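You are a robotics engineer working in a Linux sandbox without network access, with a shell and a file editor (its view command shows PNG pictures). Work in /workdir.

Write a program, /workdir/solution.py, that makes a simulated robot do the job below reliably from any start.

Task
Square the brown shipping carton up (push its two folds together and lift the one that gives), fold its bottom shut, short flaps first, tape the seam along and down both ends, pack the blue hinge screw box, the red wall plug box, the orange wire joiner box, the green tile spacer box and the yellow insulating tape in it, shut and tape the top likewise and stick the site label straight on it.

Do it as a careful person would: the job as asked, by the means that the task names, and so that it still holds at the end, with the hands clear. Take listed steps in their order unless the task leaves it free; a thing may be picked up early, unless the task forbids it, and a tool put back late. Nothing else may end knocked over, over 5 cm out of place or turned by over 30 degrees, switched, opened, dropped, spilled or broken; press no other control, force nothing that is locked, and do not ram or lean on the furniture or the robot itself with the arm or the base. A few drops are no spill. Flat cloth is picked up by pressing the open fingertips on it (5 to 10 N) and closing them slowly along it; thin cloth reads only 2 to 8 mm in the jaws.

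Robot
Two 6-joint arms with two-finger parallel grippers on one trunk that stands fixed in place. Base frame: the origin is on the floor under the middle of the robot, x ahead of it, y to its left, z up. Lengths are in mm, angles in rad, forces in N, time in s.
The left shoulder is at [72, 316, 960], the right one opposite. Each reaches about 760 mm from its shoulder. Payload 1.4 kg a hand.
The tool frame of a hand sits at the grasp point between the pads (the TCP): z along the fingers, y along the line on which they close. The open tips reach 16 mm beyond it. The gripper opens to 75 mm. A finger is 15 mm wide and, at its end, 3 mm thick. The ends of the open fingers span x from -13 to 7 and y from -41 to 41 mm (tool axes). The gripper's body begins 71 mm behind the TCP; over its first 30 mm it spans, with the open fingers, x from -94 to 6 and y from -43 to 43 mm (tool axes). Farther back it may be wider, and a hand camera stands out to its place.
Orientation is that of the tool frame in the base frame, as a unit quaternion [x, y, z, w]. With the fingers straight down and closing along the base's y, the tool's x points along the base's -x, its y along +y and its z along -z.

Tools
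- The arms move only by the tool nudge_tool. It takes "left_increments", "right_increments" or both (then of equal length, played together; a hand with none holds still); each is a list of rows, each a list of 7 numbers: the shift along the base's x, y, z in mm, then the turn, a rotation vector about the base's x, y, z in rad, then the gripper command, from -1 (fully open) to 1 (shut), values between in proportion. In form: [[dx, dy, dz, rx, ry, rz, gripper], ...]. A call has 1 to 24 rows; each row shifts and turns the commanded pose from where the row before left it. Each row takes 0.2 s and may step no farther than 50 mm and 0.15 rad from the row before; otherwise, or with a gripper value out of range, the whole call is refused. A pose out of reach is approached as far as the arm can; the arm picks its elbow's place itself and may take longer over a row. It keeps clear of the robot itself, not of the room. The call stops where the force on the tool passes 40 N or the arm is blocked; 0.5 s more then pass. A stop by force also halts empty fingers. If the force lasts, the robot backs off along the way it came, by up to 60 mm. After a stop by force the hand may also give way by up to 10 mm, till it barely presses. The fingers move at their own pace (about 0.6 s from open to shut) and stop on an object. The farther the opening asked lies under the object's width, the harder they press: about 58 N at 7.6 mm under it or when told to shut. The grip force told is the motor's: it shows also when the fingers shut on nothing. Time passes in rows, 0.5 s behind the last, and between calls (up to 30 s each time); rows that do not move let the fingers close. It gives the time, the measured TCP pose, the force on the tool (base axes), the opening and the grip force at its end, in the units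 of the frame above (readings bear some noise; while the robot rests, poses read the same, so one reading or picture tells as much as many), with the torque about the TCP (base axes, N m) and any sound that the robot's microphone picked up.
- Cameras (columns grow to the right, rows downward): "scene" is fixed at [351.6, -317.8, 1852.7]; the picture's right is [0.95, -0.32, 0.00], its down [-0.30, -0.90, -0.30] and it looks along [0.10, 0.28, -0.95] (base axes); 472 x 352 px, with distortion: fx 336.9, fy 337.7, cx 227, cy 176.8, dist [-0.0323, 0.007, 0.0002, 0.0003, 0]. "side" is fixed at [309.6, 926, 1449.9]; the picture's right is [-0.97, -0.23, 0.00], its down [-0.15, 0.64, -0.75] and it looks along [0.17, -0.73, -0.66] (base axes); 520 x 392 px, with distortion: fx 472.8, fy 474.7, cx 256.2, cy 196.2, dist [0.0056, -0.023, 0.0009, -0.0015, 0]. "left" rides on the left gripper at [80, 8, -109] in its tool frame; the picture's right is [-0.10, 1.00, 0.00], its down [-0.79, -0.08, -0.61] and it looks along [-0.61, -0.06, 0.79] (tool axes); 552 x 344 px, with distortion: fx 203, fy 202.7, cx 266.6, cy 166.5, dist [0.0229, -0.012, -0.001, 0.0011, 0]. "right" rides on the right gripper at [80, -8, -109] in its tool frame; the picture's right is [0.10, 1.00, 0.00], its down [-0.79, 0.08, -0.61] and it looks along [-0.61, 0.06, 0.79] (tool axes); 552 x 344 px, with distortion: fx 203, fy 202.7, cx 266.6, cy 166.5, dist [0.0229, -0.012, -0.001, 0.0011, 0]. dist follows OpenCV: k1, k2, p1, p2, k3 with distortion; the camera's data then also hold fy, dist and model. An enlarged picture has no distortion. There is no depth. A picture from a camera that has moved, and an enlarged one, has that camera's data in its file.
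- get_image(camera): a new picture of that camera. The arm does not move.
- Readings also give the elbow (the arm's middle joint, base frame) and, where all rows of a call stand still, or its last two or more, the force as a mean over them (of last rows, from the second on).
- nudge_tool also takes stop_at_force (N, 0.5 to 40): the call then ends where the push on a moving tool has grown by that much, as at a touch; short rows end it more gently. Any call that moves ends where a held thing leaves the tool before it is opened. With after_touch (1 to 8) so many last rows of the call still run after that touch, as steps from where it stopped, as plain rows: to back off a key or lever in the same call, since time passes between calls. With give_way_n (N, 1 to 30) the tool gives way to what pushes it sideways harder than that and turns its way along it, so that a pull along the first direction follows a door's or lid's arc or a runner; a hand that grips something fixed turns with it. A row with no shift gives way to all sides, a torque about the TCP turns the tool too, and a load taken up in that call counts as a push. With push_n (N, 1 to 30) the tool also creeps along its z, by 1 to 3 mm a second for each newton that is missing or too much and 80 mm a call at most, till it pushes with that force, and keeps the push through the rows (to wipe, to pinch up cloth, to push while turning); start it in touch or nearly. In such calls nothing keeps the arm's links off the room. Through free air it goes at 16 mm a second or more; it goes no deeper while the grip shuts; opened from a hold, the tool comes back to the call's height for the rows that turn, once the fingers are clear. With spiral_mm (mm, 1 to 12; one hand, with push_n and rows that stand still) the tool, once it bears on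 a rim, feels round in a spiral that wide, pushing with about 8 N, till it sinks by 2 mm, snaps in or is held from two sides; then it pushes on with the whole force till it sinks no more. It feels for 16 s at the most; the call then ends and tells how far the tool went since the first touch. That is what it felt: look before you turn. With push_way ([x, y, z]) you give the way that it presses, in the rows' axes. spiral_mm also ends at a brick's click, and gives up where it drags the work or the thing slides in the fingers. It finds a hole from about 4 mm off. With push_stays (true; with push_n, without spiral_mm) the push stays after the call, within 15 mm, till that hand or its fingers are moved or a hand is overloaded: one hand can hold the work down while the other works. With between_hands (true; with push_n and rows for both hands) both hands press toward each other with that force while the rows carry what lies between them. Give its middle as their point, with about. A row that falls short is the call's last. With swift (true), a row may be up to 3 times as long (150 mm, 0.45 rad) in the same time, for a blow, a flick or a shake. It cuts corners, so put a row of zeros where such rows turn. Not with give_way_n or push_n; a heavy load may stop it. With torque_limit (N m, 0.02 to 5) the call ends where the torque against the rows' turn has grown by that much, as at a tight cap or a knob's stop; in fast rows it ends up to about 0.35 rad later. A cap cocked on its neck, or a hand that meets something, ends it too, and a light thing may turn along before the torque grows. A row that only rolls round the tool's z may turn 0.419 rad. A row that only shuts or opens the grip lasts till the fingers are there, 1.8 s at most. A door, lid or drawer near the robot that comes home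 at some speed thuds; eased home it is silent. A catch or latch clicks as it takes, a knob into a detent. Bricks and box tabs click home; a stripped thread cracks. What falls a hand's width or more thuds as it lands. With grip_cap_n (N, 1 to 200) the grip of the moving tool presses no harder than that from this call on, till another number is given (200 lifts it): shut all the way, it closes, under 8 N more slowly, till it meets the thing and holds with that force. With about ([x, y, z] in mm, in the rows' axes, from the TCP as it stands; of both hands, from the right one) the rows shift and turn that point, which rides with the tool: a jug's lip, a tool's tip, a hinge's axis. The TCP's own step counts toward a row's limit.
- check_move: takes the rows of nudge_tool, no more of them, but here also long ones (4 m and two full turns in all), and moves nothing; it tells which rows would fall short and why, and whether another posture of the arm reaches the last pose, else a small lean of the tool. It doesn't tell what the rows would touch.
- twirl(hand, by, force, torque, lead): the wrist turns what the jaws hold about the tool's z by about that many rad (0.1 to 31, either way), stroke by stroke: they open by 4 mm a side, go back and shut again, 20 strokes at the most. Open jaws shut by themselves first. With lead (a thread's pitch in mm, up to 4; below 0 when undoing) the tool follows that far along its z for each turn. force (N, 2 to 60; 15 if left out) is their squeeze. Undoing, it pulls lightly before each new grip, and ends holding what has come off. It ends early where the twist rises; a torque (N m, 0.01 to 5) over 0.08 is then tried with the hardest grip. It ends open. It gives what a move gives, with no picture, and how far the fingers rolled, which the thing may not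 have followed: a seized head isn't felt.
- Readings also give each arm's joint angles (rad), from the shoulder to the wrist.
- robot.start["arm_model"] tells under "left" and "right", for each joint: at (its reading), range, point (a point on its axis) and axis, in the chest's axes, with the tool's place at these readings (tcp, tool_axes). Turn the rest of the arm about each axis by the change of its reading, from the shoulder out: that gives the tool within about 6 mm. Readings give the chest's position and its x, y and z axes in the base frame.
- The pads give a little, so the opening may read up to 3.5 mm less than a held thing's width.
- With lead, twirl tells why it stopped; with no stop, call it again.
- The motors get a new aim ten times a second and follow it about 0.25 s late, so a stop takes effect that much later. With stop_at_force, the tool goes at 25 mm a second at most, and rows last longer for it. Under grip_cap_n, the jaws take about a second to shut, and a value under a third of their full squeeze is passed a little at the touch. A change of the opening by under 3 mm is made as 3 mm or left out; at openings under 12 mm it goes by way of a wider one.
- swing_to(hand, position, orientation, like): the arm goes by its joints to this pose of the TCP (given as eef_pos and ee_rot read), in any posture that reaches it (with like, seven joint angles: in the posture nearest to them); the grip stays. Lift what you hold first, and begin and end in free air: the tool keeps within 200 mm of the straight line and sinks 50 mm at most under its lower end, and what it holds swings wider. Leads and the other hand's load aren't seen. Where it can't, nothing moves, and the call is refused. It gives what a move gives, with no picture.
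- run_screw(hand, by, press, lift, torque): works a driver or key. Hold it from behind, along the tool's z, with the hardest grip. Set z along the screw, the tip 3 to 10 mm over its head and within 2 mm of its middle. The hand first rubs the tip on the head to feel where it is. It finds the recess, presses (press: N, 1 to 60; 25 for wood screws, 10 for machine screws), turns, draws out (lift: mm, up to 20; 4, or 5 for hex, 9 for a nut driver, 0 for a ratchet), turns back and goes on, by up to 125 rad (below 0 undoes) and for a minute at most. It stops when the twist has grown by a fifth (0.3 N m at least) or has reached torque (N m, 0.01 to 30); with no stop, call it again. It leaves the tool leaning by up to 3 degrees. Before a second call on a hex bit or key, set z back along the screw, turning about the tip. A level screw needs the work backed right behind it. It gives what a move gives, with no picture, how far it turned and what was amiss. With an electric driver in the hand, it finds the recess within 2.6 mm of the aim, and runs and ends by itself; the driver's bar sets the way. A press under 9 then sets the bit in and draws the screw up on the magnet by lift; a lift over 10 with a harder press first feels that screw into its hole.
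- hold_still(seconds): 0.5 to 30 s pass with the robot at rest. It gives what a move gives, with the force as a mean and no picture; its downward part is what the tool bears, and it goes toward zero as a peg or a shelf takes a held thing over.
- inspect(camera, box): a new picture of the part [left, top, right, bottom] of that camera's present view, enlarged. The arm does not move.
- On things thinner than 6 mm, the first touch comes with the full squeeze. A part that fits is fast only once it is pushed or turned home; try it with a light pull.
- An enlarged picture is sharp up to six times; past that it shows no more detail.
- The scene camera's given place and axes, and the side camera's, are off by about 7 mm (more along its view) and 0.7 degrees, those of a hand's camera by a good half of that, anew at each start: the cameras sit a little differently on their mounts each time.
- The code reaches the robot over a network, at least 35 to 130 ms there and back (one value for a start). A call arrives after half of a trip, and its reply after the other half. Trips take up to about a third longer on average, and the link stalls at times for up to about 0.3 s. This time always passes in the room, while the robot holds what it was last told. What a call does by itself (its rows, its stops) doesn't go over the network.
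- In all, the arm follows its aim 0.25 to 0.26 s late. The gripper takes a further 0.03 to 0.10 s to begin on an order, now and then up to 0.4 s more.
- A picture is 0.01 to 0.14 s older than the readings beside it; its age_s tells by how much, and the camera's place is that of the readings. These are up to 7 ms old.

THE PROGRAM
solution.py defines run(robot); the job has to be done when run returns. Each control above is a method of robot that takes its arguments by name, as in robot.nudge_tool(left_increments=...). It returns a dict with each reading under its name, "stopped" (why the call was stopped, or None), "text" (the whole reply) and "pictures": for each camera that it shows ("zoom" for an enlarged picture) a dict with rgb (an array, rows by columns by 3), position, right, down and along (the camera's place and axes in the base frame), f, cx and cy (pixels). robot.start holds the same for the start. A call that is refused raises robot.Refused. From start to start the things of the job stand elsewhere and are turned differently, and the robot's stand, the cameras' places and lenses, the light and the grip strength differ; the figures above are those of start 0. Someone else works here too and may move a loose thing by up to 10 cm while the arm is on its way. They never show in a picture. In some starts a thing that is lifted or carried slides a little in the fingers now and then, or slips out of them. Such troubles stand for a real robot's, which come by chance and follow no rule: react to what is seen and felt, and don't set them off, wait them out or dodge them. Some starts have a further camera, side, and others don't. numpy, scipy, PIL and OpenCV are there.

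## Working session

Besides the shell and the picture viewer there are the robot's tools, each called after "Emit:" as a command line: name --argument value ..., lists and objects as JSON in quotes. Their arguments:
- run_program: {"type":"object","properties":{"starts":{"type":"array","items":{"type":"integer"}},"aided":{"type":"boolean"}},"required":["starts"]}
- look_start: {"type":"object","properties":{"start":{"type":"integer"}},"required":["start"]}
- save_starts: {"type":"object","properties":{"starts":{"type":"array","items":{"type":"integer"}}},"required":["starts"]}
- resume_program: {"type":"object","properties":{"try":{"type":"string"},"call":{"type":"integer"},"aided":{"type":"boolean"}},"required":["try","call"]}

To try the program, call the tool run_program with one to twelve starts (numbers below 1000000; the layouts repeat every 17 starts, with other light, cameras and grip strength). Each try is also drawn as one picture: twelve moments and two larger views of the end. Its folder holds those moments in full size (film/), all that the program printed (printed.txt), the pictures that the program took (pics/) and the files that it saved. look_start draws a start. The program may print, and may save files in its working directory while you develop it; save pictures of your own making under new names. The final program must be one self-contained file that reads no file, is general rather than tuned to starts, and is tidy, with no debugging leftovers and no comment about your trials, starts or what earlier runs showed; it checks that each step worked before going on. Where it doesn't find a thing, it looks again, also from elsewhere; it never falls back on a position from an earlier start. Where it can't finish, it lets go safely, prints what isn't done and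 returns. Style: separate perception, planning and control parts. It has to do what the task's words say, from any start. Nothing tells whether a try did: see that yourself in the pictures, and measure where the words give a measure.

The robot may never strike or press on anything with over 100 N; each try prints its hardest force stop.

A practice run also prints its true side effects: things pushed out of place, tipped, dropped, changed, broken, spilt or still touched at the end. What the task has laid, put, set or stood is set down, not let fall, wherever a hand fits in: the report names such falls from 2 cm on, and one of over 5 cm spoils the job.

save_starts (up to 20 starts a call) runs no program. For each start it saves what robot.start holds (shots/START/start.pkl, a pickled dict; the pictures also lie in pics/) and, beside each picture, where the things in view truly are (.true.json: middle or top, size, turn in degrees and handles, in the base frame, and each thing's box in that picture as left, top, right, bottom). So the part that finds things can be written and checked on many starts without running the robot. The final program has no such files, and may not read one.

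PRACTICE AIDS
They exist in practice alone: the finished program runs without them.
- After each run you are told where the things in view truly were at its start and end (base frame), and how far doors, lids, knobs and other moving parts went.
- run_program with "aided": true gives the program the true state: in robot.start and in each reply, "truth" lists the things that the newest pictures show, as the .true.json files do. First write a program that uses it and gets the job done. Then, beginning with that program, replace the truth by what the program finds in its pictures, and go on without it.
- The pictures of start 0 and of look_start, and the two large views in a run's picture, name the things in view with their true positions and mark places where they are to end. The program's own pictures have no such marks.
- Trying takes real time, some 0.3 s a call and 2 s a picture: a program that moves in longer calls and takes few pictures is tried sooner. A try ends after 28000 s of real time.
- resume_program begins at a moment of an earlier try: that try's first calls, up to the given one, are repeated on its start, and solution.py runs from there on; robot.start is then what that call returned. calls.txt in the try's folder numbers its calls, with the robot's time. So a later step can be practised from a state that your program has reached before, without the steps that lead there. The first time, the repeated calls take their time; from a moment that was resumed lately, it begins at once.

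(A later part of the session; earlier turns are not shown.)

```bash
cd /workdir; cat exp/common.py exp/lib1.py
```

```text
TIP=vec(-2,0,16)
def tip_pose(p,along,cam=-X):
    R=tool_axes(along,cam); return Pose(np.array(p,float)-R@TIP,R)
def tp(h,p,along,F=(0,0,0),cam=-X):
    P=tip_pose(p,along,cam); return pressing(h,P,[(F,P*TIP)])
def settle(A,h,goal,n=3,tol=0.7):
    for i in range(n):
        m=A.read(h); e=goal.p-m.p
        if norm(e)<tol: break
        A.go(h,A.aim[h].moved(e))
def touch_z(A,h,p,along,cam=-X,F=2.5):
    A.go(h,tp(h,p,along,(0,0,-F),cam),step=4)
    return (A.read(h)*TIP)
def fwd(pitch,az=0):
    a=vec(math.cos(rad(pitch))*math.cos(rad(az)),math.cos(rad(pitch))*math.sin(rad(az)),-math.sin(rad(pitch)))
    c=vec(-math.sin(rad(pitch))*math.cos(rad(az)),-math.sin(rad(pitch))*math.sin(rad(az)),-math.cos(rad(pitch)))
    return tool_axes(a,c)
def gun_in_hand(r,A,tag='',hand='right'):
    g=r.truth['red tape gun']; T=A.read(hand).inv()
    h=T*np.array(g['handles'][0]); c=T*np.array(g['centre'])
    log('GUN',tag,'age',r.n-g['n'],'centre',g['centre'],'tilt',g['tilt'],'low',g['foot_top_z'][0],'in hand: handle',h,'phi %.0f'%deg(math.atan2(h[0]-c[0],c[2]-h[2])),'c-h',c-h)
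ROLLER=vec(235,-33,0); GCOM=vec(115,15,0)
def held(phi,h):
    F=vec(-math.sin(rad(phi)),0,math.cos(rad(phi))); return Pose(h,np.column_stack([F,Y,np.cross(F,Y)]))
def gunpose(p,m,tau):
    tau=rad(tau); F=-Z*math.cos(tau)-m*math.sin(tau); Rr=m*math.cos(tau)-Z*math.sin(tau)
    R=np.column_stack([F,-Rr,np.cross(F,-Rr)]); return Pose(np.array(p,float)-R@ROLLER,R)
def gun_aim(H,p,m,tau,F=(0,0,0)):
    G=gunpose(p,m,tau); return pressing('right',G*H.inv(),[(Z*3.9,G*GCOM),(F,G*ROLLER)])
OTHER={'left':'right','right':'left'}
def arm_balls(A,h,extra=None):
    B=[placed(hand_balls(round(A.width(h))),A.read(h)),link_balls(h,A.joints(h))]
    if extra is not None: B.append(placed(extra,A.read(h)))
    return np.vstack(B)
def travel(A,h,goal,boxes,extra=None,oextra=None,comp=None):
    q1,m=reach_margin(h,goal)
    if m<0: raise Blocked('out of reach %s %s %.2f'%(h,goal.p,m))
    o=hand_balls(round(A.width(h)))
    if extra is not None: o=np.vstack([o,extra])
    S=Space(h,o,boxes,arm_balls(A,OTHER[h],oextra))
    q0=A.joints(h); log('   travel',h,'clear %.0f -> %.0f margin %.2f'%(S.clearance(q0),S.clearance(q1),m))
    P=S.poses(q0,q1)
    if comp: P=[comp(p) for p in P]
    return A.go(h,P,step=48,turn=0.145)
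def things8():
    B=[Box(flat_pose(x,y,z,rad(a)),s) for x,y,z,a,s in((334,324,759,128,(90,52,38)),(338,191,760,36,(110,70,40)),(647,234,758,154,(75,48,36)),(455,246,757,-9,(85,54,34)),(480,332,749,0,(56,56,19)),(410,-515,777,-90,(120,140,76)))]
    return B+[Box(Pose((860,-100,900)),(200,500,340))]
GUN8=Box(flat_pose(494,-391,769,rad(2)),(307,125,58))
def true_carton(r):
    """Pose of the squared carton from the truth (x: toward the left wall, z: toward the top)."""
    T=r.truth; n=T['carton']['n']; P=[];Q=[]
    M={'carton':('centre',(0,-HALF_W,0)),'carton back wall':('centre',(0,HALF_W,0)),'carton left wall':('centre',(HALF_L,0,0)),'carton right wall':('centre',(-HALF_L,0,0)),'carton inside':('top',(0,0,-45))}
    for a,u in(('front',(0,-HALF_W,LONG_HINGE)),('back',(0,HALF_W,LONG_HINGE)),('left',(HALF_L,0,SHORT_HINGE)),('right',(-HALF_L,0,SHORT_HINGE))):
        M['carton %s top flap'%a]=('pivot',u); M['carton %s bottom flap'%a]=('pivot',(u[0],u[1],-u[2]))
    for k,(f,u) in M.items():
        if k in T and T[k]['n']==r.n and k!='carton inside': P.append(T[k][f]); Q.append(u)
    P=np.array(P,float);Q=np.array(Q,float)
    R=Rotation.align_vectors(P-P.mean(0),Q-Q.mean(0))[0].as_matrix(); C=Pose(P.mean(0)-R@Q.mean(0),R)
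    if len(P)>=6:
        M=np.linalg.lstsq(np.c_[Q,np.ones(len(Q))],P,rcond=None)[0]; C.u,C.v=unit(M[0]),unit(M[1]); C.shear=deg(math.asin(C.u@C.v))
    else: C.u,C.v,C.shear=R[:,0],R[:,1],0
    log('TRUE carton shear %.0f'%C.shear,C.p,'x',100*R[:,0],'z',100*R[:,2],'n',len(P),'res %.1f'%np.abs(C*Q-P).max())
    return C
def gun_balls():
    B=[beads((-60,0,0),(60,0,0),13,12),beads((235,-33,-20),(235,-33,20),12,10),beads((215,-25,-27),(70,0,-27),6,12)]
    for a in np.arange(0,360,24):
        for z in(-14,14): B.append([[136+43*math.cos(rad(a)),25+43*math.sin(rad(a)),z,14]])
    return np.vstack(B)
SV=((450,-30,870),700)
def look(r,name): r.snap(name,'side',*SV); r.carton(); return true_carton(r)
def pinch_pose(h,C,P,gam,lam=35,rho=0):
    s=SIDE[h]; inward=-s*C.R[:,0]*np.sign(C.R[1,0]); f=np.cross(-s*inward,Z); side=f*math.cos(rad(gam))-Z*math.sin(rad(gam))
    a=inward*math.cos(rad(lam))+side*math.sin(rad(lam))
    R=tool_axes(a,-inward)@rot(Z,s*rad(rho))
    return Pose(P-inward*(HALF_L+CARD/2+1)-R@vec(3 if rho else -3,0,16),R),inward
def quarter(r,A,C,closed,dest,off,F=7,g0=22,lam=33,rho=180,w=44,others=None):
    pp=lambda h,C,P,g:pinch_pose(h,C,P,g,lam,rho)
    boxes=things8()+[GUN8]+carton_boxes(C,lower=(rad(90),rad(90)) if closed else (0,0))
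    com=np.array(off,float); P=C*com
    pre={}; A.set_grip(left=opening(w),right=opening(w))
    for h in HANDS:
        T,i=pp(h,C,P,g0); travel(A,h,T.moved(-i*25),boxes); pre[h]=(T,i)
    A.move(**{h:pressing(h,T,[(i*F,T*TIP)]) for h,(T,i) in pre.items()},step=5)
    look(r,'pinch')
    corners=np.array([[0,y,z] for y in(-88.5,88.5) for z in(-53 if closed else -137,137)])
    yaw=math.atan2(C.R[1,0],C.R[0,0])-math.pi/2
    def at(th,lift,t):
        R=rot(Z,-yaw*t)@rot(C.R[:,0],rad(th))@C.R
        D=Pose((0,0,0),R); low=(D*corners)[:,2].min()
        xy=C.p[:2]+(np.array(dest)-C.p[:2])*t
        return Pose((xy[0],xy[1],740-low+lift),R)
    def go(Ds,gams,dz=0,**k):
        path={h:[] for h in HANDS}
        for D,g in zip(Ds,gams):
            for h in HANDS:
                T,i=pp(h,D,D*com,g); path[h].append(pressing(h,T,[(i*F+Z*dz,T*TIP)]))
        log('margins',[round(min(reach_margin(h,T)[1] for T in path[h]),2) for h in HANDS])
        A.move(**path,step=12,turn=0.07)
    ts=np.linspace(0,1,9)
    go([at(90*t,15,t) for t in ts],g0+90*ts,0.6); look(r,'90')
    end=at(90,0,1); go([end],[g0+90],-1)
    rel={h:pp(h,end,end*com,g0+90) for h in HANDS}
    A.move(**{h:T.moved(-i*30) for h,(T,i) in rel.items()},step=6)
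    return look(r,'free')
def pitched(p,yaw=0): return rot(Z,yaw)@rot(Y,rad(p))@TOOL_AT_ZERO
def room(h,T,boxes,w):
    q,m=reach_margin(h,T)
    if m<0: return m,-99
    B=np.vstack([placed(hand_balls(w),T),link_balls(h,q)])
    return m,clearance(B,boxes+TRUNK+[TABLE])

def flap_turn(r,A,C,closed,dest,h='left',psi=-40,tilt=22,along=15):
    up=-np.sign(C.R[0,2]); side=np.sign(C.R[2,1]); yaw=math.atan2(C.R[1,0],C.R[0,0])-math.pi/2; s=SIDE[h]
    a=vec(math.sin(rad(psi))*s,0,-up*math.cos(rad(psi))); c=-s*X
    hinge=vec(0,side*HALF_W,up*LONG_HINGE)
    def hand(D,bend,back=0):
        T=Pose((s*along,side*HALF_W,up*(LONG_HINGE+FLAP-14+back)),tool_axes(a,c))
        return D*T.turned(rot(X,rad(bend)),hinge)
    boxes=things8()+[GUN8]+carton_boxes(C,lower=(rad(90),rad(90)) if closed else (0,0))
    A.set_grip(**{h:opening(50)})
    G=hand(C,tilt); G0=Pose(hand(C,0).p+Z*5,G.R)
    travel(A,h,G0.moved(-X*50+Z*10),boxes); A.go(h,G0,step=15); look(r,'pre')
    A.play({h:[G0.blend(G,t) for t in np.linspace(0,1,5)]},{h:[SHUT]*5},grip_cap_n=20); look(r,'grip')
    corners=np.array([[0,y,z] for y in(-88.5,88.5) for z in(-53 if closed else -137,137)])
    edge=corners[np.argmax((C*corners)@(X-Z))]
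    def at(th,lift):
        t=min(1,th/60); R=rot(Z,-yaw*t)@rot(C.R[:,0],rad(th))@C.R
        E=C*edge*(1-t)+t*vec(dest[0]-88.5,dest[1],740)
        return Pose(vec(E[0],E[1],740+lift)-R@edge,R)
    for th,lift,bend in((0,15,tilt),(15,15,tilt),(30,15,tilt),(45,15,tilt),(60,15,tilt),(68,0,15),(78,0,8),(90,0,0)):
        T=hand(at(th,lift),bend); log('th',th,'margin %.2f'%reach_margin(h,T)[1],'want',at(th,lift).p)
        A.go(h,pressing(h,T,[(Z*0.8,T.p)]),step=14,turn=0.08); look(r,'t%d'%th)
    A.set_grip(rows=3,**{h:opening(30)})
    A.go(h,A.aim[h].moved(vec(-5,10,45)).turned(rot(Y,rad(-10)),A.aim[h].p))
    return look(r,'free')
def upright(x,y,flipped,yaw=0):
    R=rot(Z,yaw)@(np.column_stack([Y,X,-Z]) if flipped else np.column_stack([Y,-X,Z]))
    return Pose((x,y,877 if flipped else 793),R)
def true_up(r,A,C,dest):
    top=C.p[2]+SHORT_HINGE+FLAP-14; yaw=math.atan2(C.v[1],C.v[0])
    G={h:Pose(vec(*(C.p+SIDE[h]*HALF_L*C.u)[:2],top),pitched(70,yaw)) for h in HANDS}
    boxes=things8()+[GUN8]+carton_boxes(C)
    A.set_grip(left=opening(40),right=opening(40))
    for h in HANDS: travel(A,h,G[h].moved(vec(-15,0,48)),boxes)
    A.move(**G,step=15); A.set_grip(rows=4,cap=25,left=SHUT,right=SHUT); look(r,'gripped')
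    E={h:Pose((dest[0],dest[1]+SIDE[h]*HALF_L,top),pitched(70)) for h in HANDS}
    A.move(**{h:[G[h].moved(Z*8),E[h].moved(Z*8),E[h]] for h in HANDS},step=8,turn=0.06); look(r,'trued')
    A.set_grip(rows=3,left=opening(30),right=opening(30))
    A.move(**{h:E[h].moved(vec(-15,0,48)) for h in HANDS})
    return look(r,'free')
def s_tip(C,h,a,d,gap=2,lean=None,F=0):
    """closed tip on the outer face of the short flap at hand h's end; C.p centre, flaps up"""
    i=-SIDE[h]*Y; u=Z*math.cos(rad(a))+i*math.sin(rad(a)); n=-i*math.cos(rad(a))+Z*math.sin(rad(a))
    if lean is None: lean=np.interp(a,[0,90,135],[50,25,10])
    al=i*math.sin(rad(lean))-Z*math.cos(rad(lean))+X*0.2
    T=tip_pose(C.p+Z*SHORT_HINGE-i*HALF_L+u*d+n*gap,al,-i)
    return pressing(h,T,[(-n*F,T*TIP)])
def l_point(C,side,b,d,y,gap=3):
    """point on the outer face of a long flap (side +1 far, -1 near), and its normal"""
    i=-side*X; u=Z*math.cos(rad(b))+i*math.sin(rad(b)); n=-i*math.cos(rad(b))+Z*math.sin(rad(b))
    return C.p+Z*LONG_HINGE-i*HALF_W+u*d+n*gap+Y*y,n
def press_tip(h,p,R,F=(0,0,0),tip=vec(3,0,16)):
    T=Pose(p-R@tip,R); return pressing(h,T,[(F,p)])
def fork(C,lam,w,inside=20,depth=5,d=45,sig=65,h='left',F=(0,0,0)):
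    s=SIDE[h]; l=rad(lam); n=vec(math.cos(l),0,math.sin(l)); up=vec(-math.sin(l),0,math.cos(l))
    R=tool_axes(-s*Y*math.sin(rad(sig))-up*math.cos(rad(sig)),-up)
    tip=C.p+vec(HALF_W-inside,s*(HALF_L-d),SHORT_HINGE+CARD/2-depth)
    T=Pose(tip+n*(w/2+3)-R@vec(7,0,16),R)
    return pressing(h,T,[(F,tip)])
def hold_pose(C,y,b=90,F=0,gap=3,w=60,pitch=35,az=-45):
    R=fwd(pitch,az); far=vec(5,w/2+1.5,16); half=(R@vec(0,w/2+1.5,0))[0]
    p,n=l_point(C,1,b,HALF_W-half,y+(R@vec(0,w/2+1.5,0))[1],gap)
    T=Pose(p-R@far,R); return pressing('left',T,[(-n*F,T*vec(5,0,16) if b==90 else p)])
def frameK(C):
    u=C.u*np.sign(C.u[1]); v=C.v*np.sign(C.v[0])
    yaw=(math.atan2(u[1],u[0])-math.pi/2+math.atan2(v[1],v[0]))/2
    return flat_pose(*C.p,yaw)
def on(h,K,p,R,F=(0,0,0),tip=vec(5,0,16)):
    T=K*Pose(p-R@tip,R); return pressing(h,T,[(K.R@np.array(F,float),K*p)])
O=Pose()
def kboxes(K,up=(0,0),low=(0,0)):
    return things8()+[GUN8]+carton_boxes(K*Pose((0,0,0),rot(Z,math.pi/2)),upper=tuple(map(rad,up)),lower=tuple(map(rad,low)))
def far_tip(K,b,y=-45,gap=3,F=0,d=70):
    p,n=l_point(O,1,b,d,y,gap); return on('right',K,p,fwd(40+b/6,70)@rot(Z,rad(90)),-n*F)
def near_tip(K,b,d,y,gap=3,F=0,w=0,roll=0):
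    p,n=l_point(O,-1,b,d,y,gap); return on('left',K,p,fwd(35,-45)@rot(Z,rad(roll)),-n*F,vec(5,-w/2,16))
def forkK(K,lam,w,inside,depth,d=45,F=(0,0,0),sig=65):
    l=rad(lam); n=vec(math.cos(l),0,math.sin(l)); up=vec(-math.sin(l),0,math.cos(l))
    R=tool_axes(-Y*math.sin(rad(sig))-up*math.cos(rad(sig)),-up)
    tip=vec(HALF_W-inside,HALF_L-d,SHORT_HINGE+CARD/2-depth)
    return on('left',K,tip,R,F,vec(7,0,16)-R.T@n*(w/2+3))
def astride(K,b,w,up,d=45,lead=0):
    """fork centred on the far flap at angle b, tips `up` from the hinge"""
    p,n=l_point(O,1,b,up,HALF_L-d,0); l=rad(b+lead); u=vec(-math.sin(l),0,math.cos(l))
    return on('left',K,p,tool_axes(-Y*math.sin(rad(65))-u*math.cos(rad(65)),-u),(0,0,0),vec(7,0,16))
def do_fork(r,A,K,rest=66):
    boxes=kboxes(K,(rest,0))
    def right(a,F=0): return on('right',K,vec(-25,-HALF_L+60*math.sin(rad(a)),SHORT_HINGE+2+60*math.cos(rad(a))),fwd(50,75),(0,0,-F))
    travel(A,'right',right(rest-22),boxes)
    A.set_grip(left=opening(70))
    up=50*math.cos(rad(rest))+15
    travel(A,'left',forkK(K,15,70,28,-up,35),boxes)
    A.move(left=forkK(K,15,70,30,6,F=(0,0,-2.5)),right=[right(96,2)],step=8); look(r,'down')
    for steps in ([(18,55,30,6),(22,48,30,6),(26,42,30,6)],[(30,37,30,5),(34,32,30,4),(38,28,30,2)],[(44,22,30,-3),(50,16,30,-9),(56,12,29,-14),(63,10,28,-12)]):
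        A.play({'left':[forkK(K,*s,F=(-2,0,-2.5)) for s in steps]},{'left':[opening(s[1]) for s in steps]},loose=True); look(r,'lam%d'%steps[-1][0])
    A.go('right',[right(50),right(45).moved(vec(0,-70,50))])
    S=((52,20),(44,30),(36,40),(30,45),(27,45))
    A.play({'left':[astride(K,b,w,30) for b,w in S]},{'left':[opening(w) for b,w in S]},loose=True); look(r,'loose')
    A.go('left',astride(K,27,45,55,-25))
    return frameK(look(r,'out'))
def do_long(r,A,K):
    A.set_grip(left=SHUT); boxes=kboxes(K,(84,0))+kboxes(K,(84,27))
    travel(A,'left',near_tip(K,0,40,-45,22),boxes)
    travel(A,'right',far_tip(K,22,gap=15).moved(Z*40),boxes); A.go('right',far_tip(K,22,gap=15))
    A.move(left=near_tip(K,0,40,-45),right=far_tip(K,27),step=8); look(r,'ready')
    a0=27
    for a in (45,70,90):
        bs=np.linspace(a0,a,4)[1:]; a0=a
        A.move(right=[far_tip(K,b,F=5) for b in bs],left=[near_tip(K,0,40,-45,F=max(0,5*math.cos(rad(b))-1.5*math.sin(rad(b)))) for b in bs],step=15)
        C=look(r,'far%d'%a)
    A.move(right=far_tip(K,90,F=14),left=[near_tip(K,0,40,-45,15),near_tip(K,0,72,-15,15)],step=15); A.go('left',near_tip(K,0,72,-15),step=8)
    a0=0
    for a in (20,45,70,90):
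        bs=np.linspace(a0,a,4)[1:]; a0=a
        A.move(left=[near_tip(K,b,72-b/15,-15+b/3,F=5) for b in bs],step=15); look(r,'near%d'%a)
def bridge(K,dz,pitch=43,y=60,x=-25,F=0,az=90):
    R=tool_axes(fwd(pitch,az).T[2],Z); p=vec(x,y,SHORT_HINGE+CARD/2+dz); T=K*Pose(p-R@vec(-13,0,16),R)
    return pressing('right',T,[(-Z*F/2,K*p),(-Z*F/2,K*(p-Y*100))])
def grab_far(K,b,up=55,d=35,sig=65,Fn=0,Fu=0):
    p,n=l_point(O,1,b,up,HALF_L-d,0); u=vec(-math.sin(rad(b)),0,math.cos(rad(b)))
    return on('left',K,p,tool_axes(-Y*math.sin(rad(sig))-u*math.cos(rad(sig)),-u),-n*Fn-u*Fu,vec(0,0,16))
def bridge(K,dz,pitch=43,y=60,x=-55,F=0,az=105,lean=-10):
    R=rot(Z,rad(az-90))@rot(Y,rad(lean))@tool_axes(fwd(pitch,90).T[2],Z); p=vec(x,y,SHORT_HINGE+CARD/2+dz); T=K*Pose(p-R@vec(-13,0,16),R)
    return pressing('right',T,[(-Z*F/2,K*p),(-Z*F/2,K*(p-Y*100))])
def far_force(b,up=55,down=9):
    """normal and along-flap force so that the net push is nearly vertical"""
    Fn=350/up*min(1,0.3+b/10); return dict(Fn=Fn,Fu=min(down,Fn/max(math.tan(rad(b)),1e-3)))
def do_far(r,A,K):
    boxes=kboxes(K,(66,0)); B=lambda dz,F=0:bridge(K,dz,pitch=48,x=-47,F=F)
    A.set_grip(left=opening(34))
    travel(A,'right',B(55),boxes)
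    G=grab_far(K,0); travel(A,'left',G.moved(-G.R[:,2]*55),boxes)
    A.move(right=B(2,6),left=G,step=14); look(r,'bridge')
    A.set_grip(rows=5,cap=25,left=SHUT)
    for bs in ((3,10,18),(26,34,38)):
        A.go('left',[grab_far(K,b,**far_force(b)) for b in bs],step=12,turn=0.08); look(r,'far%d'%bs[-1])
    A.go('right',[B(50).moved(-Y*10),B(60).moved(-Y*110)]); look(r,'off')
    A.go('left',[grab_far(K,b,**far_force(b)) for b in (48,58,66)],step=12,turn=0.08); look(r,'far66')
    top=lambda b,gap,F=0:on('right',K,l_point(O,1,b,62,-30,gap)[0],fwd(55,70)@rot(Z,rad(90)),(0,0,-F))
    travel(A,'right',top(66,25),kboxes(K,(90,0))[:-12]+kboxes(K,(90,66))[-12:]); A.go('right',top(66,3,6),step=8); look(r,'tip')
    A.play({'left':[grab_far(K,66)]*3},{'left':[opening(16)]*3},loose=True)
    G=grab_far(K,66); A.go('left',G.moved(-G.R[:,2]*65),step=15); look(r,'out')
    A.go('right',[top(78,3,6),top(90,3,14)],step=10)
    return frameK(look(r,'flat'))
def do_near(r,A,K):
    A.set_grip(left=SHUT); boxes=kboxes(K,(90,0))
    travel(A,'left',near_tip(K,0,72,-5,22),boxes); A.go('left',near_tip(K,0,72,-5),step=8)
    a0=0
    for a in (20,45,70,90):
        bs=np.linspace(a0,a,4)[1:]; a0=a
        A.move(left=[near_tip(K,b,72-b/15,-5+b/3,F=5) for b in bs],step=15); look(r,'near%d'%a)
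def holdK(K,y,F,w=54,roll=0,dz=0,pitch=35,az=-45,x=0):
    R=fwd(pitch,az)@rot(Z,rad(roll))
    return on('left',K,vec(x,y,LONG_HINGE+2+dz),R,(0,0,-F),vec(7,0,16))
def take_gun(r,A,boxes,end=-12):
    G=Pose((376,-413,766),fwd(90,2))
    A.set_grip(right=opening(42)); travel(A,'right',G.moved(Z*70),boxes)
    A.go('right',G,step=12); A.set_grip(right=SHUT,cap=9,rows=4)
    P=[Pose((G.p[0]+dx,G.p[1]+10,z),fwd(pi,0)) for dx,z,pi in ((3,800,90),(10,860,85),(16,930,75),(25,990,65),(50,1060,55),(90,1070,30),(130,1080,end))]
    log([round(reach_margin('right',p)[1],2) for p in P])
    A.go('right',P,step=12,turn=0.06); A.set_grip(right=SHUT,cap=200,rows=3)
    r.snap('gun','side',(450,-400,950),600); gun_in_hand(r,A)
def palm(K,x,y,dz=0,F=0,az=-10,pitch=19,roll=90,w=60,Fx=0,Fy=0):
    R=fwd(pitch,az)@rot(Z,rad(roll)); tip=vec(-3,-np.sign(R[2,1])*(w/2+3),16)
    T=K*Pose(vec(x,y,LONG_HINGE+2+dz)-R@tip,R)
    return pressing('left',T,[(K.R@vec(Fx,Fy,-F),T*(tip-vec(0,0,15)))])
TOP=LONG_HINGE+CARD/2; END=HALF_L+CARD/2
def true_gun(r,A,H0):
    r.snap('g','side',A.read('right')*vec(120,0,50),500)
    g=r.truth['red tape gun']; h=np.array(g['handles'][0],float); c=np.array(g['centre'],float)
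    R=Rotation.align_vectors([unit(c-h),A.read('right').R[:,1]],[unit(vec(93.7,17.7,0)),Y],weights=[100,1])[0].as_matrix()
    G=Pose(h,R); H=A.read('right').inv()*G
    log('true gun age',r.n-g['n'],'roller',G*ROLLER-(r.truth['carton']['centre']+vec(86.75,-2,0)),'in hand',H*ROLLER,H.p,'phi %.1f'%deg(math.atan2(-H.R[0,0],H.R[2,0])),'tau %.1f'%deg(math.atan2(R[1,0],-R[2,0])),'tilt',g['tilt'],'yaw',g['yaw'])
    return H if norm(H.p-H0.p)<30 else H0
def gunK(K,H,y,z,tau,Fy=0,Fz=0,x=0):
    G=K*gunpose((x,y,z),-Y,tau); return pressing('right',G*H.inv(),[(Z*3.9,G*GCOM),(K.R@vec(0,Fy,Fz),G*ROLLER)])
def where(A,K,H,tag=''):
    log('   roller in K',tag,K.inv()*(A.read('right')*H*ROLLER))
def gunK(K,H,y,z,tau,Fy=0,Fz=0,x=0,az=0,lean=0):
    G=K*gunpose((x,y,z),-Y,tau).turned(rot(Z,rad(az))@rot(Y,rad(lean)),vec(x,y,z))
    return pressing('right',G*H.inv(),[(Z*3.9,G*GCOM),(K.R@vec(0,Fy,Fz),G*ROLLER)])
def put_gun(r,A,H,G0,s,boxes):
    phi=deg(math.atan2(-H.R[0,0],H.R[2,0])); pv=H*vec(-s,0,0); toe=G0*vec(245,0,-29); az=deg(G0.yaw); log('pivot in hand',pv)
    def at(th,p,dz=0,W=1.8):
        G=G0.turned(rot(G0.R[:,1],rad(th)),toe); R=fwd(p,az); c=G*vec(-s,0,0)+Z*dz
        return pressing('right',Pose(c-R@pv,R),[(Z*W,c)])
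    th0=68; p0=th0+phi
    travel(A,'right',at(th0,p0,60,3.9),boxes,extra=placed(gun_balls(),H)); true_gun(r,A,H)
    A.go('right',at(th0,p0,0),step=10); true_gun(r,A,H)
    A.set_grip(right=SHUT,cap=9,rows=3)
    for ths in ((60,52,44),(36,28,20),(12,5,0)):
        A.go('right',[at(t,90+(p0-90)*t/th0,W=1.8 if t else 0) for t in ths],step=14,turn=0.09); true_gun(r,A,H); gun_in_hand(r,A)
    A.set_grip(right=opening(42),cap=200,rows=3); A.go('right',A.aim['right'].moved(Z*90)); true_gun(r,A,H); log(r.truth['red tape gun'])
def pinch(h,K,p,F=0,gap=0,lean=22,pitch=8,Fz=0):
    s=SIDE[h]; R=fwd(pitch,-s*(90-lean))@rot(Z,rad(-s*90))
    return on(h,K,vec(p[0],s*(END+gap),p[1]),R,(0,-s*F,Fz),vec(-3,0,16))
def swing_over(r,A,K,dest,p=(-58,-11),F=5):
    boxes=kboxes(K,(90,90)); A.set_grip(left=SHUT,right=SHUT)
    for h in HANDS: travel(A,h,pinch(h,K,p,gap=30),boxes)
    A.move(**{h:pinch(h,K,p,gap=3) for h in HANDS},step=12); A.move(**{h:pinch(h,K,p,F) for h in HANDS},step=10); look(r,'pinch')
    a=K*vec(p[0],0,p[1]); b=vec(dest[0]+p[1],dest[1],740+88.5-p[0]); top=740+math.hypot(88.5-p[0],137+p[1])+12
    def go(c,yaw,tag,Fz=0.6):
        A.move(**{h:pinch(h,flat_pose(*c,yaw),(0,0),F,Fz=Fz) for h in HANDS},step=10); look(r,tag)
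    go(vec(a[0]+10,a[1],(a[2]+top)/2),K.yaw,'half'); go(vec(a[0]+40,a[1],top),K.yaw,'top'); go(vec(b[0]-25,b[1],top),0,'over'); go(b,0,'down',-0.5)
    A.move(**{h:pinch(h,flat_pose(*b,0),(0,0),gap=35) for h in HANDS},step=12)
    return look(r,'free')
```

```bash
cd /workdir; cat exp/offline.py exp/c1.py exp/t_cal.py exp/t_cal2.py
```

```text
import glob,pickle,json,sys,os
for f in sorted(glob.glob('/workdir/src/[a-y]_*.py')): exec(compile(open(f).read(),f,'exec'))
np.set_printoptions(precision=1,suppress=True,linewidth=200)
def start(s): return pickle.load(open(f'/workdir/shots/{s}/start.pkl','rb'))
def truth(s):
    T={}
    for f in glob.glob(f'/workdir/shots/{s}/pics/*.true.json'):
        for t in json.load(open(f))['things']: T[t['name'].replace('brown shipping ','')]=t
    return T
def rundir(n): return glob.glob('/workdir/runs/%03d_*'%n)[0]
def bright(im): return (255*np.clip(im*min(2.5,230/np.percentile(im,99.5))/255,0,1)**0.8).astype(np.uint8)
def grid(ims,cols):
    ims=list(ims)
    while len(ims)%cols: ims.append(ims[0]*0)
    return np.vstack([np.hstack(ims[i:i+cols]) for i in range(0,len(ims),cols)])
def show(im,name='a'): cv2.imwrite(f'/workdir/v/{name}.png',im[...,::-1] if im.ndim==3 else im)
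def snaps(n,pat=''):
    return [pickle.load(open(f,'rb')) for f in sorted(glob.glob(rundir(n)+'/s[0-9]*%s*.pkl'%pat))]
def rpose(rd,h): return Pose(rd[h+'_eef_pos'],Rotation.from_quat(rd[h+'_ee_rot']).as_matrix())
def draw_balls(im,v,B,k=1,col=(0,255,0)):
    uv=v.project(B[:,:3]); d=(v.pose.inv()*B[:,:3])[:,2]
    for (a,b),dd,r in zip(uv,d,B[:,3]):
        if dd>10: cv2.circle(im,(int((a+.5)*k),int((b+.5)*k)),max(1,int(k*r*v.K[0,0]/dd)),col,1)

def aims(run):
    """call -> (aims, reply, kw)"""
    H=pickle.load(open(rundir(run)+'/hist.pkl','rb')); out={}
    if H[0][0]==0: aim={h:Pose(*H[0][1][0][h]) for h in HANDS}
    else: st=start(8); aim={h:rpose(st,h) for h in HANDS}
    for e in H:
        if e[0]==0: continue
        n,name,kw,rep=e
        for h in HANDS:
            rows=kw.get(h+'_increments',[]) if name=='nudge_tool' else []
            for row in rows: aim[h]=Pose(aim[h].p+row[:3],exp_rot(row[3:6])@aim[h].R)
            if rows and (rep['stopped'] or h+' hand out of reach' in rep['text']): aim[h]=rpose(rep,h)
        if 'left_eef_pos' in rep: out[n]=(dict(aim),rep,kw)
    return out
def snaps2(n,s,pat=''):
    return [pickle.load(open(f,'rb')) for f in sorted(glob.glob('/workdir/runs/%03d_start%d/s[0-9]*%s*.pkl'%(n,s,pat)))]
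def plane(x0,x1,y0,y1,z,k=1.0):
    xs=np.arange(x1,x0,-k); ys=np.arange(y1,y0,-k)
    return np.stack(np.broadcast_arrays(xs[:,None],ys[None,:],float(z)),-1)
def mosaic(views,P):
    out=np.zeros(P.shape[:2]+(3,),np.uint8)
    for v in views:
        m=v.inside(v.project(P),2); out[m]=v.sample(P)[m]
    return out
def parkq(h): return vec(-1.45,-0.15,1.75,1.45,math.pi/2,0)
def tile(r,name,box):
    p=r.inspect(camera='scene',box=[int(b) for b in box])['pictures']['zoom']; r.shots+=1
    pickle.dump((p,{k:v for k,v in r.last.items() if k!='pictures'},dict(r.truth)),open('s%03d_%s_scene.pkl'%(r.shots,name),'wb'))
def body(r):
    A=fresh(r); boxes=[Box(Pose((500,0,780)),(700,1400,90)),Box(Pose((800,0,900)),(400,1400,400))]
    for h in HANDS: travel(A,h,arm_frames(h,parkq(h))[4],boxes)
    v=View(r.get_image(camera='scene')['pictures']['scene']); r.snap('whole')
    for x in (350,650):
        for y in (400,0,-400):
            uv=v.project(np.array([[x+a,y+b,740] for a in(-170,170) for b in(-215,215)])); c=(uv.min(0)+uv.max(0))/2
            w=max(np.ptp(uv[:,0]),np.ptp(uv[:,1])*472/352)/2; s=vec(w,w*352/472); c=np.clip(c,s,vec(472,352)-s)
            tile(r,'tile',[*(c-s),*(c+s)])
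    rng=np.random.default_rng(3)
    for h in HANDS:
        S=Space(h,hand_balls(0),boxes); n=0; A.set_grip(**{h:SHUT})
        while n<14:
            R=fwd(rng.uniform(15,95),SIDE[h]*rng.uniform(-100,20))@rot(Z,rng.uniform(-3,3))
            T=Pose((rng.uniform(330,520),SIDE[h]*rng.uniform(-80,380),rng.uniform(860,980)),R)
            if (R@vec(-.61,0,.79))[2]>-0.45 or not S.fits(T,0.15,20): continue
            try: travel(A,h,T,boxes)
            except Blocked: continue
            n+=1; r.snap('p',h); r.snap('tip'+h,'scene',A.read(h)*TIP,200)
        travel(A,h,arm_frames(h,parkq(h))[4],boxes)
exec(open('/workdir/exp/offline.py').read())
KK=1.25
def feat(im):
    g=np.log(im.astype(np.float32).mean(-1)+8)
    return cv2.GaussianBlur(g,(0,0),1.2)-cv2.GaussianBlur(g,(0,0),7)
def prepare(s):
    S=snaps2(57,s,'whole')+snaps2(57,s,'tile'); views=[View(p[0]) for p in S]; T=truth(s)
    P=plane(150,950,-750,650,740,KK)
    C=flat_pose(*T['carton']['centre'],rad(T['carton']['yaw']+90)); L=C.inv()*P
    on=(abs(L[...,0])<141)&(L[...,1]<126)&(L[...,1]>-296); P[...,2][on]=np.interp(L[...,1][on],[-50,120],[753,748])
    M=mosaic(views,P); F=feat(M)
    hsv=cv2.cvtColor(cv2.GaussianBlur(M,(0,0),2),cv2.COLOR_RGB2HSV); med=np.median(hsv[200:450,300:800].reshape(-1,3),0)
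    bad=((hsv[...,1]>med[1]+60)|(hsv[...,2]<0.62*med[2])).astype(np.uint8); bad=cv2.morphologyEx(bad,cv2.MORPH_OPEN,np.ones((7,7)))
    white=cv2.morphologyEx(((hsv[...,1]<med[1]*0.45)).astype(np.uint8),cv2.MORPH_OPEN,np.ones((25,25)))
    ok=cv2.dilate(bad|white,np.ones((45,45)))==0
    pts=cv2.goodFeaturesToTrack(F,600,0.004,12,mask=ok.astype(np.uint8),blockSize=9)[:,0].astype(int)
    return views,P,M,F,pts
def match(v,P,F,pts,search,h=14):
    im=v.sample(P); uv=v.project(P); c=v.pose.inv()*P
    ok=v.inside(uv,3)&(c[...,2]>30)&(np.linalg.norm(c,axis=-1)<2.2*(v.pose.p[2]-740))
    ok=cv2.erode(ok.astype(np.uint8),np.ones((2*h+1,2*h+1))); G=feat(im); A=[];B=[]
    for x,y in pts:
        m=h+search
        if min(x,y)<m or x>=F.shape[1]-m or y>=F.shape[0]-m or not ok[y,x]: continue
        r=cv2.matchTemplate(G[y-m:y+m+1,x-m:x+m+1],F[y-h:y+h+1,x-h:x+h+1],cv2.TM_CCOEFF_NORMED); _,best,_,(i,j)=cv2.minMaxLoc(r)
        if best<0.75 or min(i,j)==0 or max(i,j)==2*search: continue
        sub=lambda a,b,c:0.5*(a-c)/(a-2*b+c-1e-9)
        d=vec(j-search+sub(*r[j-1:j+2,i]),i-search+sub(*r[j,i-1:i+2]))
        A.append(P[y,x]); B.append(v.project(P[y,x]-KK*vec(*d,0)))
    return np.array(A),np.array(B)
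def pnp(v,A,B,thr):
    n=v.normalised(B); I=v.pose.inv()
    ok,rv,tv,inl=cv2.solvePnPRansac(A,n,np.eye(3),None,log_rot(I.R).reshape(3,1),I.p.reshape(3,1).copy(),True,300,thr/203)
    if not ok: return None
    v.pose=Pose(tv.ravel(),exp_rot(rv.ravel())).inv(); return inl.ravel()
if __name__=='__main__':
  out={}
  for s in (8,3,13,2):
    views,P,M,F,pts=prepare(s); D=[]
    if s==8:
        im=bright(M); [cv2.circle(im,tuple(map(int,p)),3,(255,0,0),1) for p in pts]; show(im)
    for h in HANDS:
        for p,rd,tr in snaps2(57,s,'p_'+h):
            v=View(p); p0=v.pose; inl=None
            for search,thr in((24,2.5),(6,1.2),(3,0.8)):
                A,B=match(v,P,F,pts,search)
                inl=pnp(v,A,B,thr) if len(A)>=8 else None
                if inl is None: break
            if inl is None: print(s,h,'fail',len(A)); continue
            T=rpose(rd,h); T2=v.pose*p0.inv()*T
            print(s,h[0],len(A),len(inl),'rms %.2f'%np.sqrt(((v.project(A[inl])-B[inl])**2).sum(1).mean()),'dTCP',T2.p-T.p,'drot(tool)',np.degrees(log_rot(T.R.T@T2.R)))
            D.append((h,p,rd,views[0].project(A[inl]),A[inl][:,2],B[inl]))
    out[s]=(snaps2(57,s,'whole')[0][0],D)
  pickle.dump(out,open('/tmp/cal.pkl','wb'))
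exec(open('/workdir/exp/offline.py').read())
out=pickle.load(open('/tmp/cal.pkl','rb'))
def grav(h,q):
    sh,el,pi,wr,T=arm_frames(h,q); pts,ax=joint_axes(h,q); tau=np.zeros(6)
    for m,p,n in((1.4,(sh+el)/2,2),(1.0,(el+pi)/2,3),(0.45,(pi+wr)/2,4),(0.35,wr,5),(0.65,T*vec(-38,0,-95),6)):
        tau[:n]+=(np.cross(ax,p-pts)[:n]@(-Z*m*9.81))/1000
    return tau
def dp(x): return Pose(x[:3],exp_rot(x[3:6]/1000))
def fit(s,mode):
    sp,D=out[s]; sv=View(sp); p0=sv.pose; obs=[]
    for h,p,rd,uv,z,B in D:
        if len(z)<14: continue
        v=View(p); q=np.delete(rd[h+'_joint angles'],2); T=rpose(rd,h)
        obs.append((h,q,T,T.inv()*v.pose,sv.normalised(uv),z,v.normalised(B),grav(h,q),arm_frames(h,q)[4]))
    def tool(x,o):
        h,q,T,Mo,n,z,B,g,T0=o; a=x[6:30] if h=='left' else x[30:54]
        dq=(a[:6]+a[12:18]*g*('f' in mode)+a[18:24]*np.tanh(g/0.05)*('b' in mode))/1000
        return arm_frames(h,q+dq)[4]*T0.inv()*T,Mo*dp(a[6:12])
    def pts(x,o):
        S=p0*dp(x[:6]); d=np.c_[o[4],np.ones(len(o[4]))]@S.R.T; return S.p+d*((o[5]-S.p[2])/d[:,2])[:,None]
    arm=np.r_[[20]*6,[3]*3,[5]*3,[2,2,2,15,15,15],[8]*6]; sig=np.r_[[5,5,9,8,8,8],arm,arm]
    def res(x):
        r=[x/sig]
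        for o in obs:
            T,Mo=tool(x,o); c=(T*Mo).inv()*pts(x,o); r.append(((c[:,:2]/c[:,2:]-o[6])*203/1.5).ravel())
        return np.concatenate(r)
    x=least_squares(res,np.zeros(54),loss='soft_l1').x; r=res(x)[54:]*1.5
    E={h:[] for h in HANDS}; Dd={h:[] for h in HANDS}
    for o in obs:
        T,Mo=tool(x,o); P=pts(x,o); I=(T*Mo).inv()
        ok,rv,tv=cv2.solvePnP(P,o[6],np.eye(3),None,log_rot(I.R).reshape(3,1),I.p.reshape(3,1).copy(),True)
        T2=Pose(tv.ravel(),exp_rot(rv.ravel())).inv()*Mo.inv(); E[o[0]].append(T2.p-T.p); Dd[o[0]].append(T.p-o[2].p)
    print(s,mode,'px rms %.2f'%np.sqrt((r**2).mean()),'scene',x[:6],'shift',(lambda S:(p0*dp(x[:6]))*(p0.inv()*vec(440,0,800))-vec(440,0,800))(0))
    for h,a in zip(HANDS,(x[6:30],x[30:54])):
        print('   ',h[0],'off',a[:6].round(),'mount',a[6:12],*(('flex',a[12:18]) if 'f' in mode else()),*(('bl',a[18:]) if 'b' in mode else()),'| res',np.median(np.abs(E[h]),0)*1.5,'corr',np.mean(Dd[h],0),'+-',np.std(Dd[h],0))
    return x,p0*dp(x[:6])
if __name__=='__main__':
  cams={}
  for s in out:
    for mode in ('o','fb'): x,cams[s]=fit(s,mode)
  pickle.dump({s:(c.p,c.R) for s,c in cams.items()},open('/tmp/cams.pkl','wb'))
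```

```bash
cd /workdir; for f in e4 e5 h1 h3 h4 h5 l1 l2; do echo "#### $f"; cat exp/$f.py; done; echo; cat exp/g3.py | head -30
```

```text
#### e4
def body(r):
    A=Arms(r)
    A.set_grip(right=SHUT,left=SHUT)
    aL=(1,0,-1.1); cL=Y; aR=(0.1,0.2,-1)
    A.move(right=[tip_pose((470,-220,850),aR),tip_pose((470,-220,765),aR)],left=[tip_pose((328,-25,850),aL,cL),tip_pose((326,-25,765),aL,cL)])
    touch_z(A,'right',(470,-220,753),aR,F=6)
    t=touch_z(A,'left',(326,-25,740),aL,cL); log('table',t)
    r.snap('a','left')
    z=t[2]+5.5
    g=tip_pose((324,-25,z),aL,cL); A.go('left',g); settle(A,'left',g)
    r.snap('b','left')
    A.go('left',A.aim['left'].moved(vec(24,0,0)),step=4)
    r.snap('c','left'); r.carton()
    t=A.read('left')*TIP; log(t)
    A.go('left',tp('left',(t[0],t[1],742),aL,(1,0,-8),cL),step=5)
    r.snap('d','left'); r.carton()
    A.move(right=[tip_pose((470,-220,790),aR),tip_pose((440,-300,790),aR),tip_pose((440,-300,750),aR)])
    A.go('right',tp('right',(440,-298,740),aR,(0,0,-1)),step=5)
    A.go('right',tp('right',(440,-290,741),aR,(0,3,0)),step=5)
    r.carton()
    for a in (8,15,25,40,55,70,90,105,120):
        f=a/90
        A.move(right=tp('right',(440,-120-155*np.cos(rad(a))-6*np.sin(rad(a)),738+155*np.sin(rad(a))),(0.1,0.2+0.5*f,-1),(0,2,1)),step=12)
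        r.carton(a)
        if a in (25,90,120): r.snap('e','side',(470,-80,780),700)
    for a in (105,90,75,60):
        f=a/90
        A.move(right=tp('right',(440,-120-155*np.cos(rad(a))-6*np.sin(rad(a)),738+155*np.sin(rad(a))),(0.1,0.2+0.5*f,-1),(0,0,0)),step=12)
        r.carton(a)
    A.rest(5); r.carton()
    r.snap('f','side',(470,-80,780),700)
#### e5
def body(r):
    A=resume(r,7,34)
    def arc(a,F=(0,0,0),R=155):
        f=min(a,100)/90
        A.move(right=tp('right',(440,-114-R*np.cos(rad(a))-6*np.sin(rad(a)),738+R*np.sin(rad(a))),(0.1,0.2+0.5*f,-1),F),step=15)
        r.carton(a)
    for a in (45,30,15): arc(a)
    r.snap('a','side',(470,-80,780),700)
    for a in (30,50,70,90,110,130,140): arc(a,(0,1,0))
    r.snap('b','side',(470,-80,780),700)
    A.rest(5); r.carton()
    for a in (125,110,90,70,50,30): arc(a)
    r.snap('c','side',(470,-80,780),700)
#### h1
def body(r):
    A=resume(r,45,202)
    K=frameK(look(r,'a')); H=true_gun(r,A,held(-72,(36.3,-2.4,22.1)))
    def g(steps,tag,step=12,x=0,pic=False):
        A.go('right',[gunK(K,H,*s,x=x) for s in steps],step=step); where(A,K,H,tag)
        if pic: r.snap(tag,'side',K*vec(0,-70,TOP),330); r.carton()
    g([(-100,TOP+30,35)],'over')
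    for F in (0.5,1.5,2.5,3.5,5): g([(-100,TOP+12,35,0,-F)],'F%g'%F,pic=True)
    g([(-100,TOP+35,35)],'up')
    for x,y in ((14,-65),(26,-35),(-14,-5)):
        g([(y,TOP+35,25)],'over',x=x); g([(y,TOP+12,25,0,-5)],'x%d'%x,x=x,pic=True); g([(y,TOP+35,25)],'up',x=x)
    g([(-END-40,TOP+30,60),(-END-35,TOP-25,70)],'side',step=25); H=true_gun(r,A,H)
    for F in (0.5,1.5,2.5,3.5): g([(-END-12,TOP-25,70,F,0)],'leg%g'%F)
    g([(-END-12,TOP-85,70,3.5,0)],'down',step=8,pic=True)
    g([(-END-12,TOP-5,70,3.5,0)],'upp',step=8,pic=True)
    g([(-END-60,TOP+10,60),(-END-120,TOP+30,20)],'away',step=20,pic=True)
    A.go('left',[palm(K,38,85,dz=0,F=4,az=-45),palm(K,38,85,dz=80,az=-45)],step=15); look(r,'free')
    r.snap('sc','scene',K*vec(0,-30,TOP),400)
#### h3
def body(r):
    A=resume(r,48,202)
    K=frameK(look(r,'a')); H=true_gun(r,A,held(-72,(36.3,-2.4,22.1)))
    def g(steps,tag,step=12,x=3,pic=None,**k):
        A.go('right',[gunK(K,H,*s,x=x,**k) for s in steps],step=step); where(A,K,H,tag)
        if pic is not None: r.snap(tag,'side',K*vec(0,pic,TOP-20),330); r.carton()
    g([(28,TOP+35,50)],'over',step=25); H=true_gun(r,A,H)
    g([(28,TOP+12,50,0,-6.5)],'press',pic=0)
    g([(-108,TOP+12,55,0,-6.5)],'roll',pic=-70); H=true_gun(r,A,H)
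    g([(-108,TOP+20,58),(-END-20,TOP+12,62),(-END-18,TOP-20,65)],'edge')
    g([(-END-12,TOP-20,65,6,0)],'leg',pic=-100); true_gun(r,A,H)
    g([(-END-12,TOP-58,65,6,0)],'down',step=8)
    for tau in (50,40,30,22): g([(-END-16,TOP-58,tau)],'cut%d'%tau,pic=-100)
    g([(-END-70,TOP-40,40),(-END-70,TOP+50,30)],'away',step=25,pic=-100)
    A.go('left',[palm(K,38,85,dz=0,F=4,az=-45),palm(K,38,85,dz=25,az=-45),palm(K,-42,-55,dz=25,az=-15),palm(K,-42,-55,F=18,az=-15)],step=20)
    k=dict(az=18,lean=0)
    g([(0,TOP+50,25),(END+30,TOP+35,12),(END+30,TOP-55,12)],'left',step=30,**k); H=true_gun(r,A,H)
    A.go('left',palm(K,-42,-55,F=18,az=-15,Fy=3))
    for F in (1,3,4.5,6): g([(END+12,TOP-55,12,-F,0)],'lleg%g'%F,pic=100 if F in (1,6) else None,**k)
    true_gun(r,A,H)
    g([(END+12,TOP-19,12,-6,0)],'lup',step=8,pic=100,**k)
    g([(END+20,TOP-19,12),(END+18,TOP+20,15),(108,TOP+22,25)],'ledge',**k); H=true_gun(r,A,H)
    g([(108,TOP+12,25,0,-6.5)],'lpress',pic=70,**k)
    g([(20,TOP+12,25,0,-6.5)],'lroll',pic=50,**k)
    for tau in (10,-5): g([(20,TOP+16,tau)],'lcut%d'%tau,pic=50,**k)
    for z in (50,80,110): g([(20,TOP+z,25)],'lift%d'%z,**k)
    g([(-150,TOP+90,35)],'away',step=25,pic=0)
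    r.snap('sc','scene',K*vec(0,0,TOP),400)
#### h4
def body(r):
    A=resume(r,49,232)
    K=frameK(look(r,'a')); H=true_gun(r,A,held(-72,(36.3,-2.4,22.1)))
    def g(steps,tag,step=12,x=3,pic=None,**k):
        A.go('right',[gunK(K,H,*s,x=x,**k) for s in steps],step=step); where(A,K,H,tag)
        if pic is not None: true_gun(r,A,H)
    A.go('left',palm(K,-42,-55,F=22,az=-15,Fy=4))
    k=dict(az=15,lean=-4)
    g([(END+25,TOP-56,10)],'left',**k)
    for F in (4,6,7,8,9): g([(END+12,TOP-56,8,-F,0)],'lleg%g'%F,pic=1 if F in(7,9) else None,**k)
    k=dict(az=8,lean=-4)
    g([(END+12,TOP-56,8,-9,0)],'az8',pic=1,**k)
    for z in (46,36,26,18): g([(END+12,TOP-z,8,-9,0)],'lup%d'%z,step=8,pic=1,**k)
    g([(END+20,TOP-19,12),(END+18,TOP+20,20),(108,TOP+22,25)],'ledge',az=10); H=true_gun(r,A,H)
    g([(112,TOP+12,25,0,-7.5)],'lpress',pic=70,az=10)
    g([(20,TOP+12,25,0,-7.5)],'lroll',pic=50,az=10)
    g([(20,TOP+45,25),(-190,TOP+60,25)],'away',step=25,pic=0)
    A.go('left',[palm(K,-42,-55,F=3,az=-15),palm(K,-42,-55,dz=40,az=-15)],step=20)
    travel(A,'left',tip_pose(K*vec(0,END+90,TOP+30),vec(0.1,0.1,-1),vec(-0.3,1,0)),kboxes(K,(90,90)),oextra=placed(gun_balls(),H)); r.snap('hand','left',K*vec(0,END,0),260)
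#### h5
def body(r):
    A=resume(r,51,264)
    K=frameK(look(r,'a')); H=true_gun(r,A,held(-72,(36.3,-2.4,22.1)))
    put_gun(r,A,H,flat_pose(403,-405,769,rad(2)),38,kboxes(K,(90,90))[:6]+kboxes(K,(90,90))[6:7]+kboxes(K,(90,90))[8:])
    C=swing_over(r,A,K,(490,-25))
    A.move(left=A.aim['left'].moved(vec(0,20,100)),right=A.aim['right'].moved(vec(0,-20,100)))
    if abs(C.R[0,2])>0.9: C=flap_turn(r,A,C,True,(440,-25))
#### l1
def lab(r,tag,at,size=300):
    r.snap(tag,'side',at,size); t=r.truth.get('site label'); log('LABEL',tag,r.n-t['n'],{k:v for k,v in t.items() if k not in('name','n','box')})
def body(r):
    A=resume(r,52,281)
    K=frameK(look(r,'a')); boxes=kboxes(K,(90,90))
    r.snap('board','scene',(830,-100,790),330)
    L=flat_pose(390,-515,815,0)
    def g(x=-42,z=0,p=18,al=20,back=0):
        R=fwd(p,al)@rot(Z,rad(90)); return L*Pose(vec(x,0,z)-R@vec(-3,0,16+back),R)
    A.set_grip(right=opening(30))
    travel(A,'right',g(back=35),boxes); settle(A,'right',g(back=35)); r.snap('pre','right')
    A.go('right',A.aim['right'].moved(g().p-g(back=35).p),step=10); r.snap('in','right'); lab(r,'in',L.p)
    A.set_grip(right=SHUT,cap=20,rows=4); r.snap('grip','right'); lab(r,'grip',L.p)
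    for z in (20,45,75,110):
        A.go('right',g(x=-42,z=z),step=8); lab(r,'up%d'%z,L.p+Z*z/2)
    r.snap('held','right')
#### l2
def lab(r,tag,at,size=260):
    r.snap(tag,'side',at,size); t=r.truth.get('site label'); log('LABEL',tag,r.n-t['n'],{k:v for k,v in t.items() if k not in('name','n','box','size')},r.truth['carton']['centre'])
def body(r):
    A=resume(r,53,306)
    K=frameK(look(r,'a')); boxes=kboxes(K,(90,90))
    L=K*flat_pose(-25,0,TOP,rad(65)); log(L.p)
    def g(x=-42,z=0,p=20,al=20,F=0):
        R=fwd(p,al)@rot(Z,rad(90)); T=L*Pose(vec(x,0,z)-R@vec(-3,0,16),R); return pressing('right',T,[(-Z*F,T*TIP)])
    def t(x,y,z,F=0):
        R=fwd(50,-120); T=L*Pose(vec(x,y,z)-R@vec(-3,0,16),R); return pressing('left',T,[(-Z*F,T*TIP)])
    A.set_grip(left=SHUT)
    A.go('right',A.aim['right'].moved(vec(20,0,110)))
    travel(A,'right',g(x=-27,z=85),boxes+[Box(K*Pose((0,0,TOP)),(260,330,130))]); settle(A,'right',g(x=-27,z=85)); lab(r,'over',L.p)
    for x,z in ((-27,55),(-35,38),(-40,20)):
        A.go('right',g(x,z),step=8); lab(r,'z%d'%z,L.p)
    A.go('right',g(-42,9),step=8); lab(r,'down',L.p)
    travel(A,'left',t(45,0,40),boxes)
    for x in (45,25): A.go('left',[t(x,0,20),t(x,0,2,6),t(x,0,2,6),t(x,0,20)],step=15)
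    A.go('left',[t(5,0,20),t(5,0,2,10)],step=15); lab(r,'hold',L.p)
    A.set_grip(right=opening(14),rows=3,loose=True); lab(r,'open',L.p)
    for x in (-55,-70,-85,-100):
        A.go('right',g(x,14),step=6,loose=True); lab(r,'out',L.p)
    A.go('right',g(-120,40),step=10,loose=True); lab(r,'away',L.p)
    A.go('left',t(5,0,20))
    for x in (-12,-30,-48):
        A.go('left',[t(x,0,25),t(x,0,2,6),t(x,0,2,6),t(x,0,25)],step=15); lab(r,'p%d'%x,L.p)
    A.go('left',t(50,0,80)); lab(r,'end',L.p)

def body(r):
    A=resume(r,11,40)
    H=held(-61,(21.6,0.5,21.6)); m=-Y
    def g(p,tau,F=(0,0,0),tag=None,step=15):
        A.go('right',gun_aim(H,p,m,tau,F),step=step,turn=0.06)
        log('   roller',A.read('right')*H*ROLLER,'torque',np.array(A.reply['right_torque'])*1000)
        if tag: r.snap(tag,'side',p,350); gun_in_hand(r,A,tag)
    A.set_grip(left=SHUT)
    aL=(0.5,-0.5,-1)
    A.move(left=[tip_pose((400,100,850),aL),tip_pose((400,100,765),aL)])
    A.go('left',tp('left',(400,100,753),aL,(0,0,-8)),step=5)
    g((470,-380,830),0,step=25); g((470,-20,800),0,step=25); g((470,-20,775),0,tag='above')
    g((470,-20,765),0,(0,0,-2),tag='p2',step=4)
    g((470,-60,765),0,(0,0,-2),tag='m2',step=8)
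    g((470,-60,765),0,(0,0,-8),step=4)
    g((470,-120,765),0,(0,-2,-8),tag='m8',step=8)
    g((470,-170,765),20,(0,-2,-8),tag='m8t',step=8)
    g((470,-200,800),20,(0,-2,0),tag='up',step=8)
    g((470,-230,765),10,(0,-2,-6),tag='down',step=8)
    for t in (-20,-35,-50): g((470,-230,765),t,(0,-1,-6),tag='t%d'%t,step=12)
    g((470,-240,810),-30,tag='off',step=8)
```

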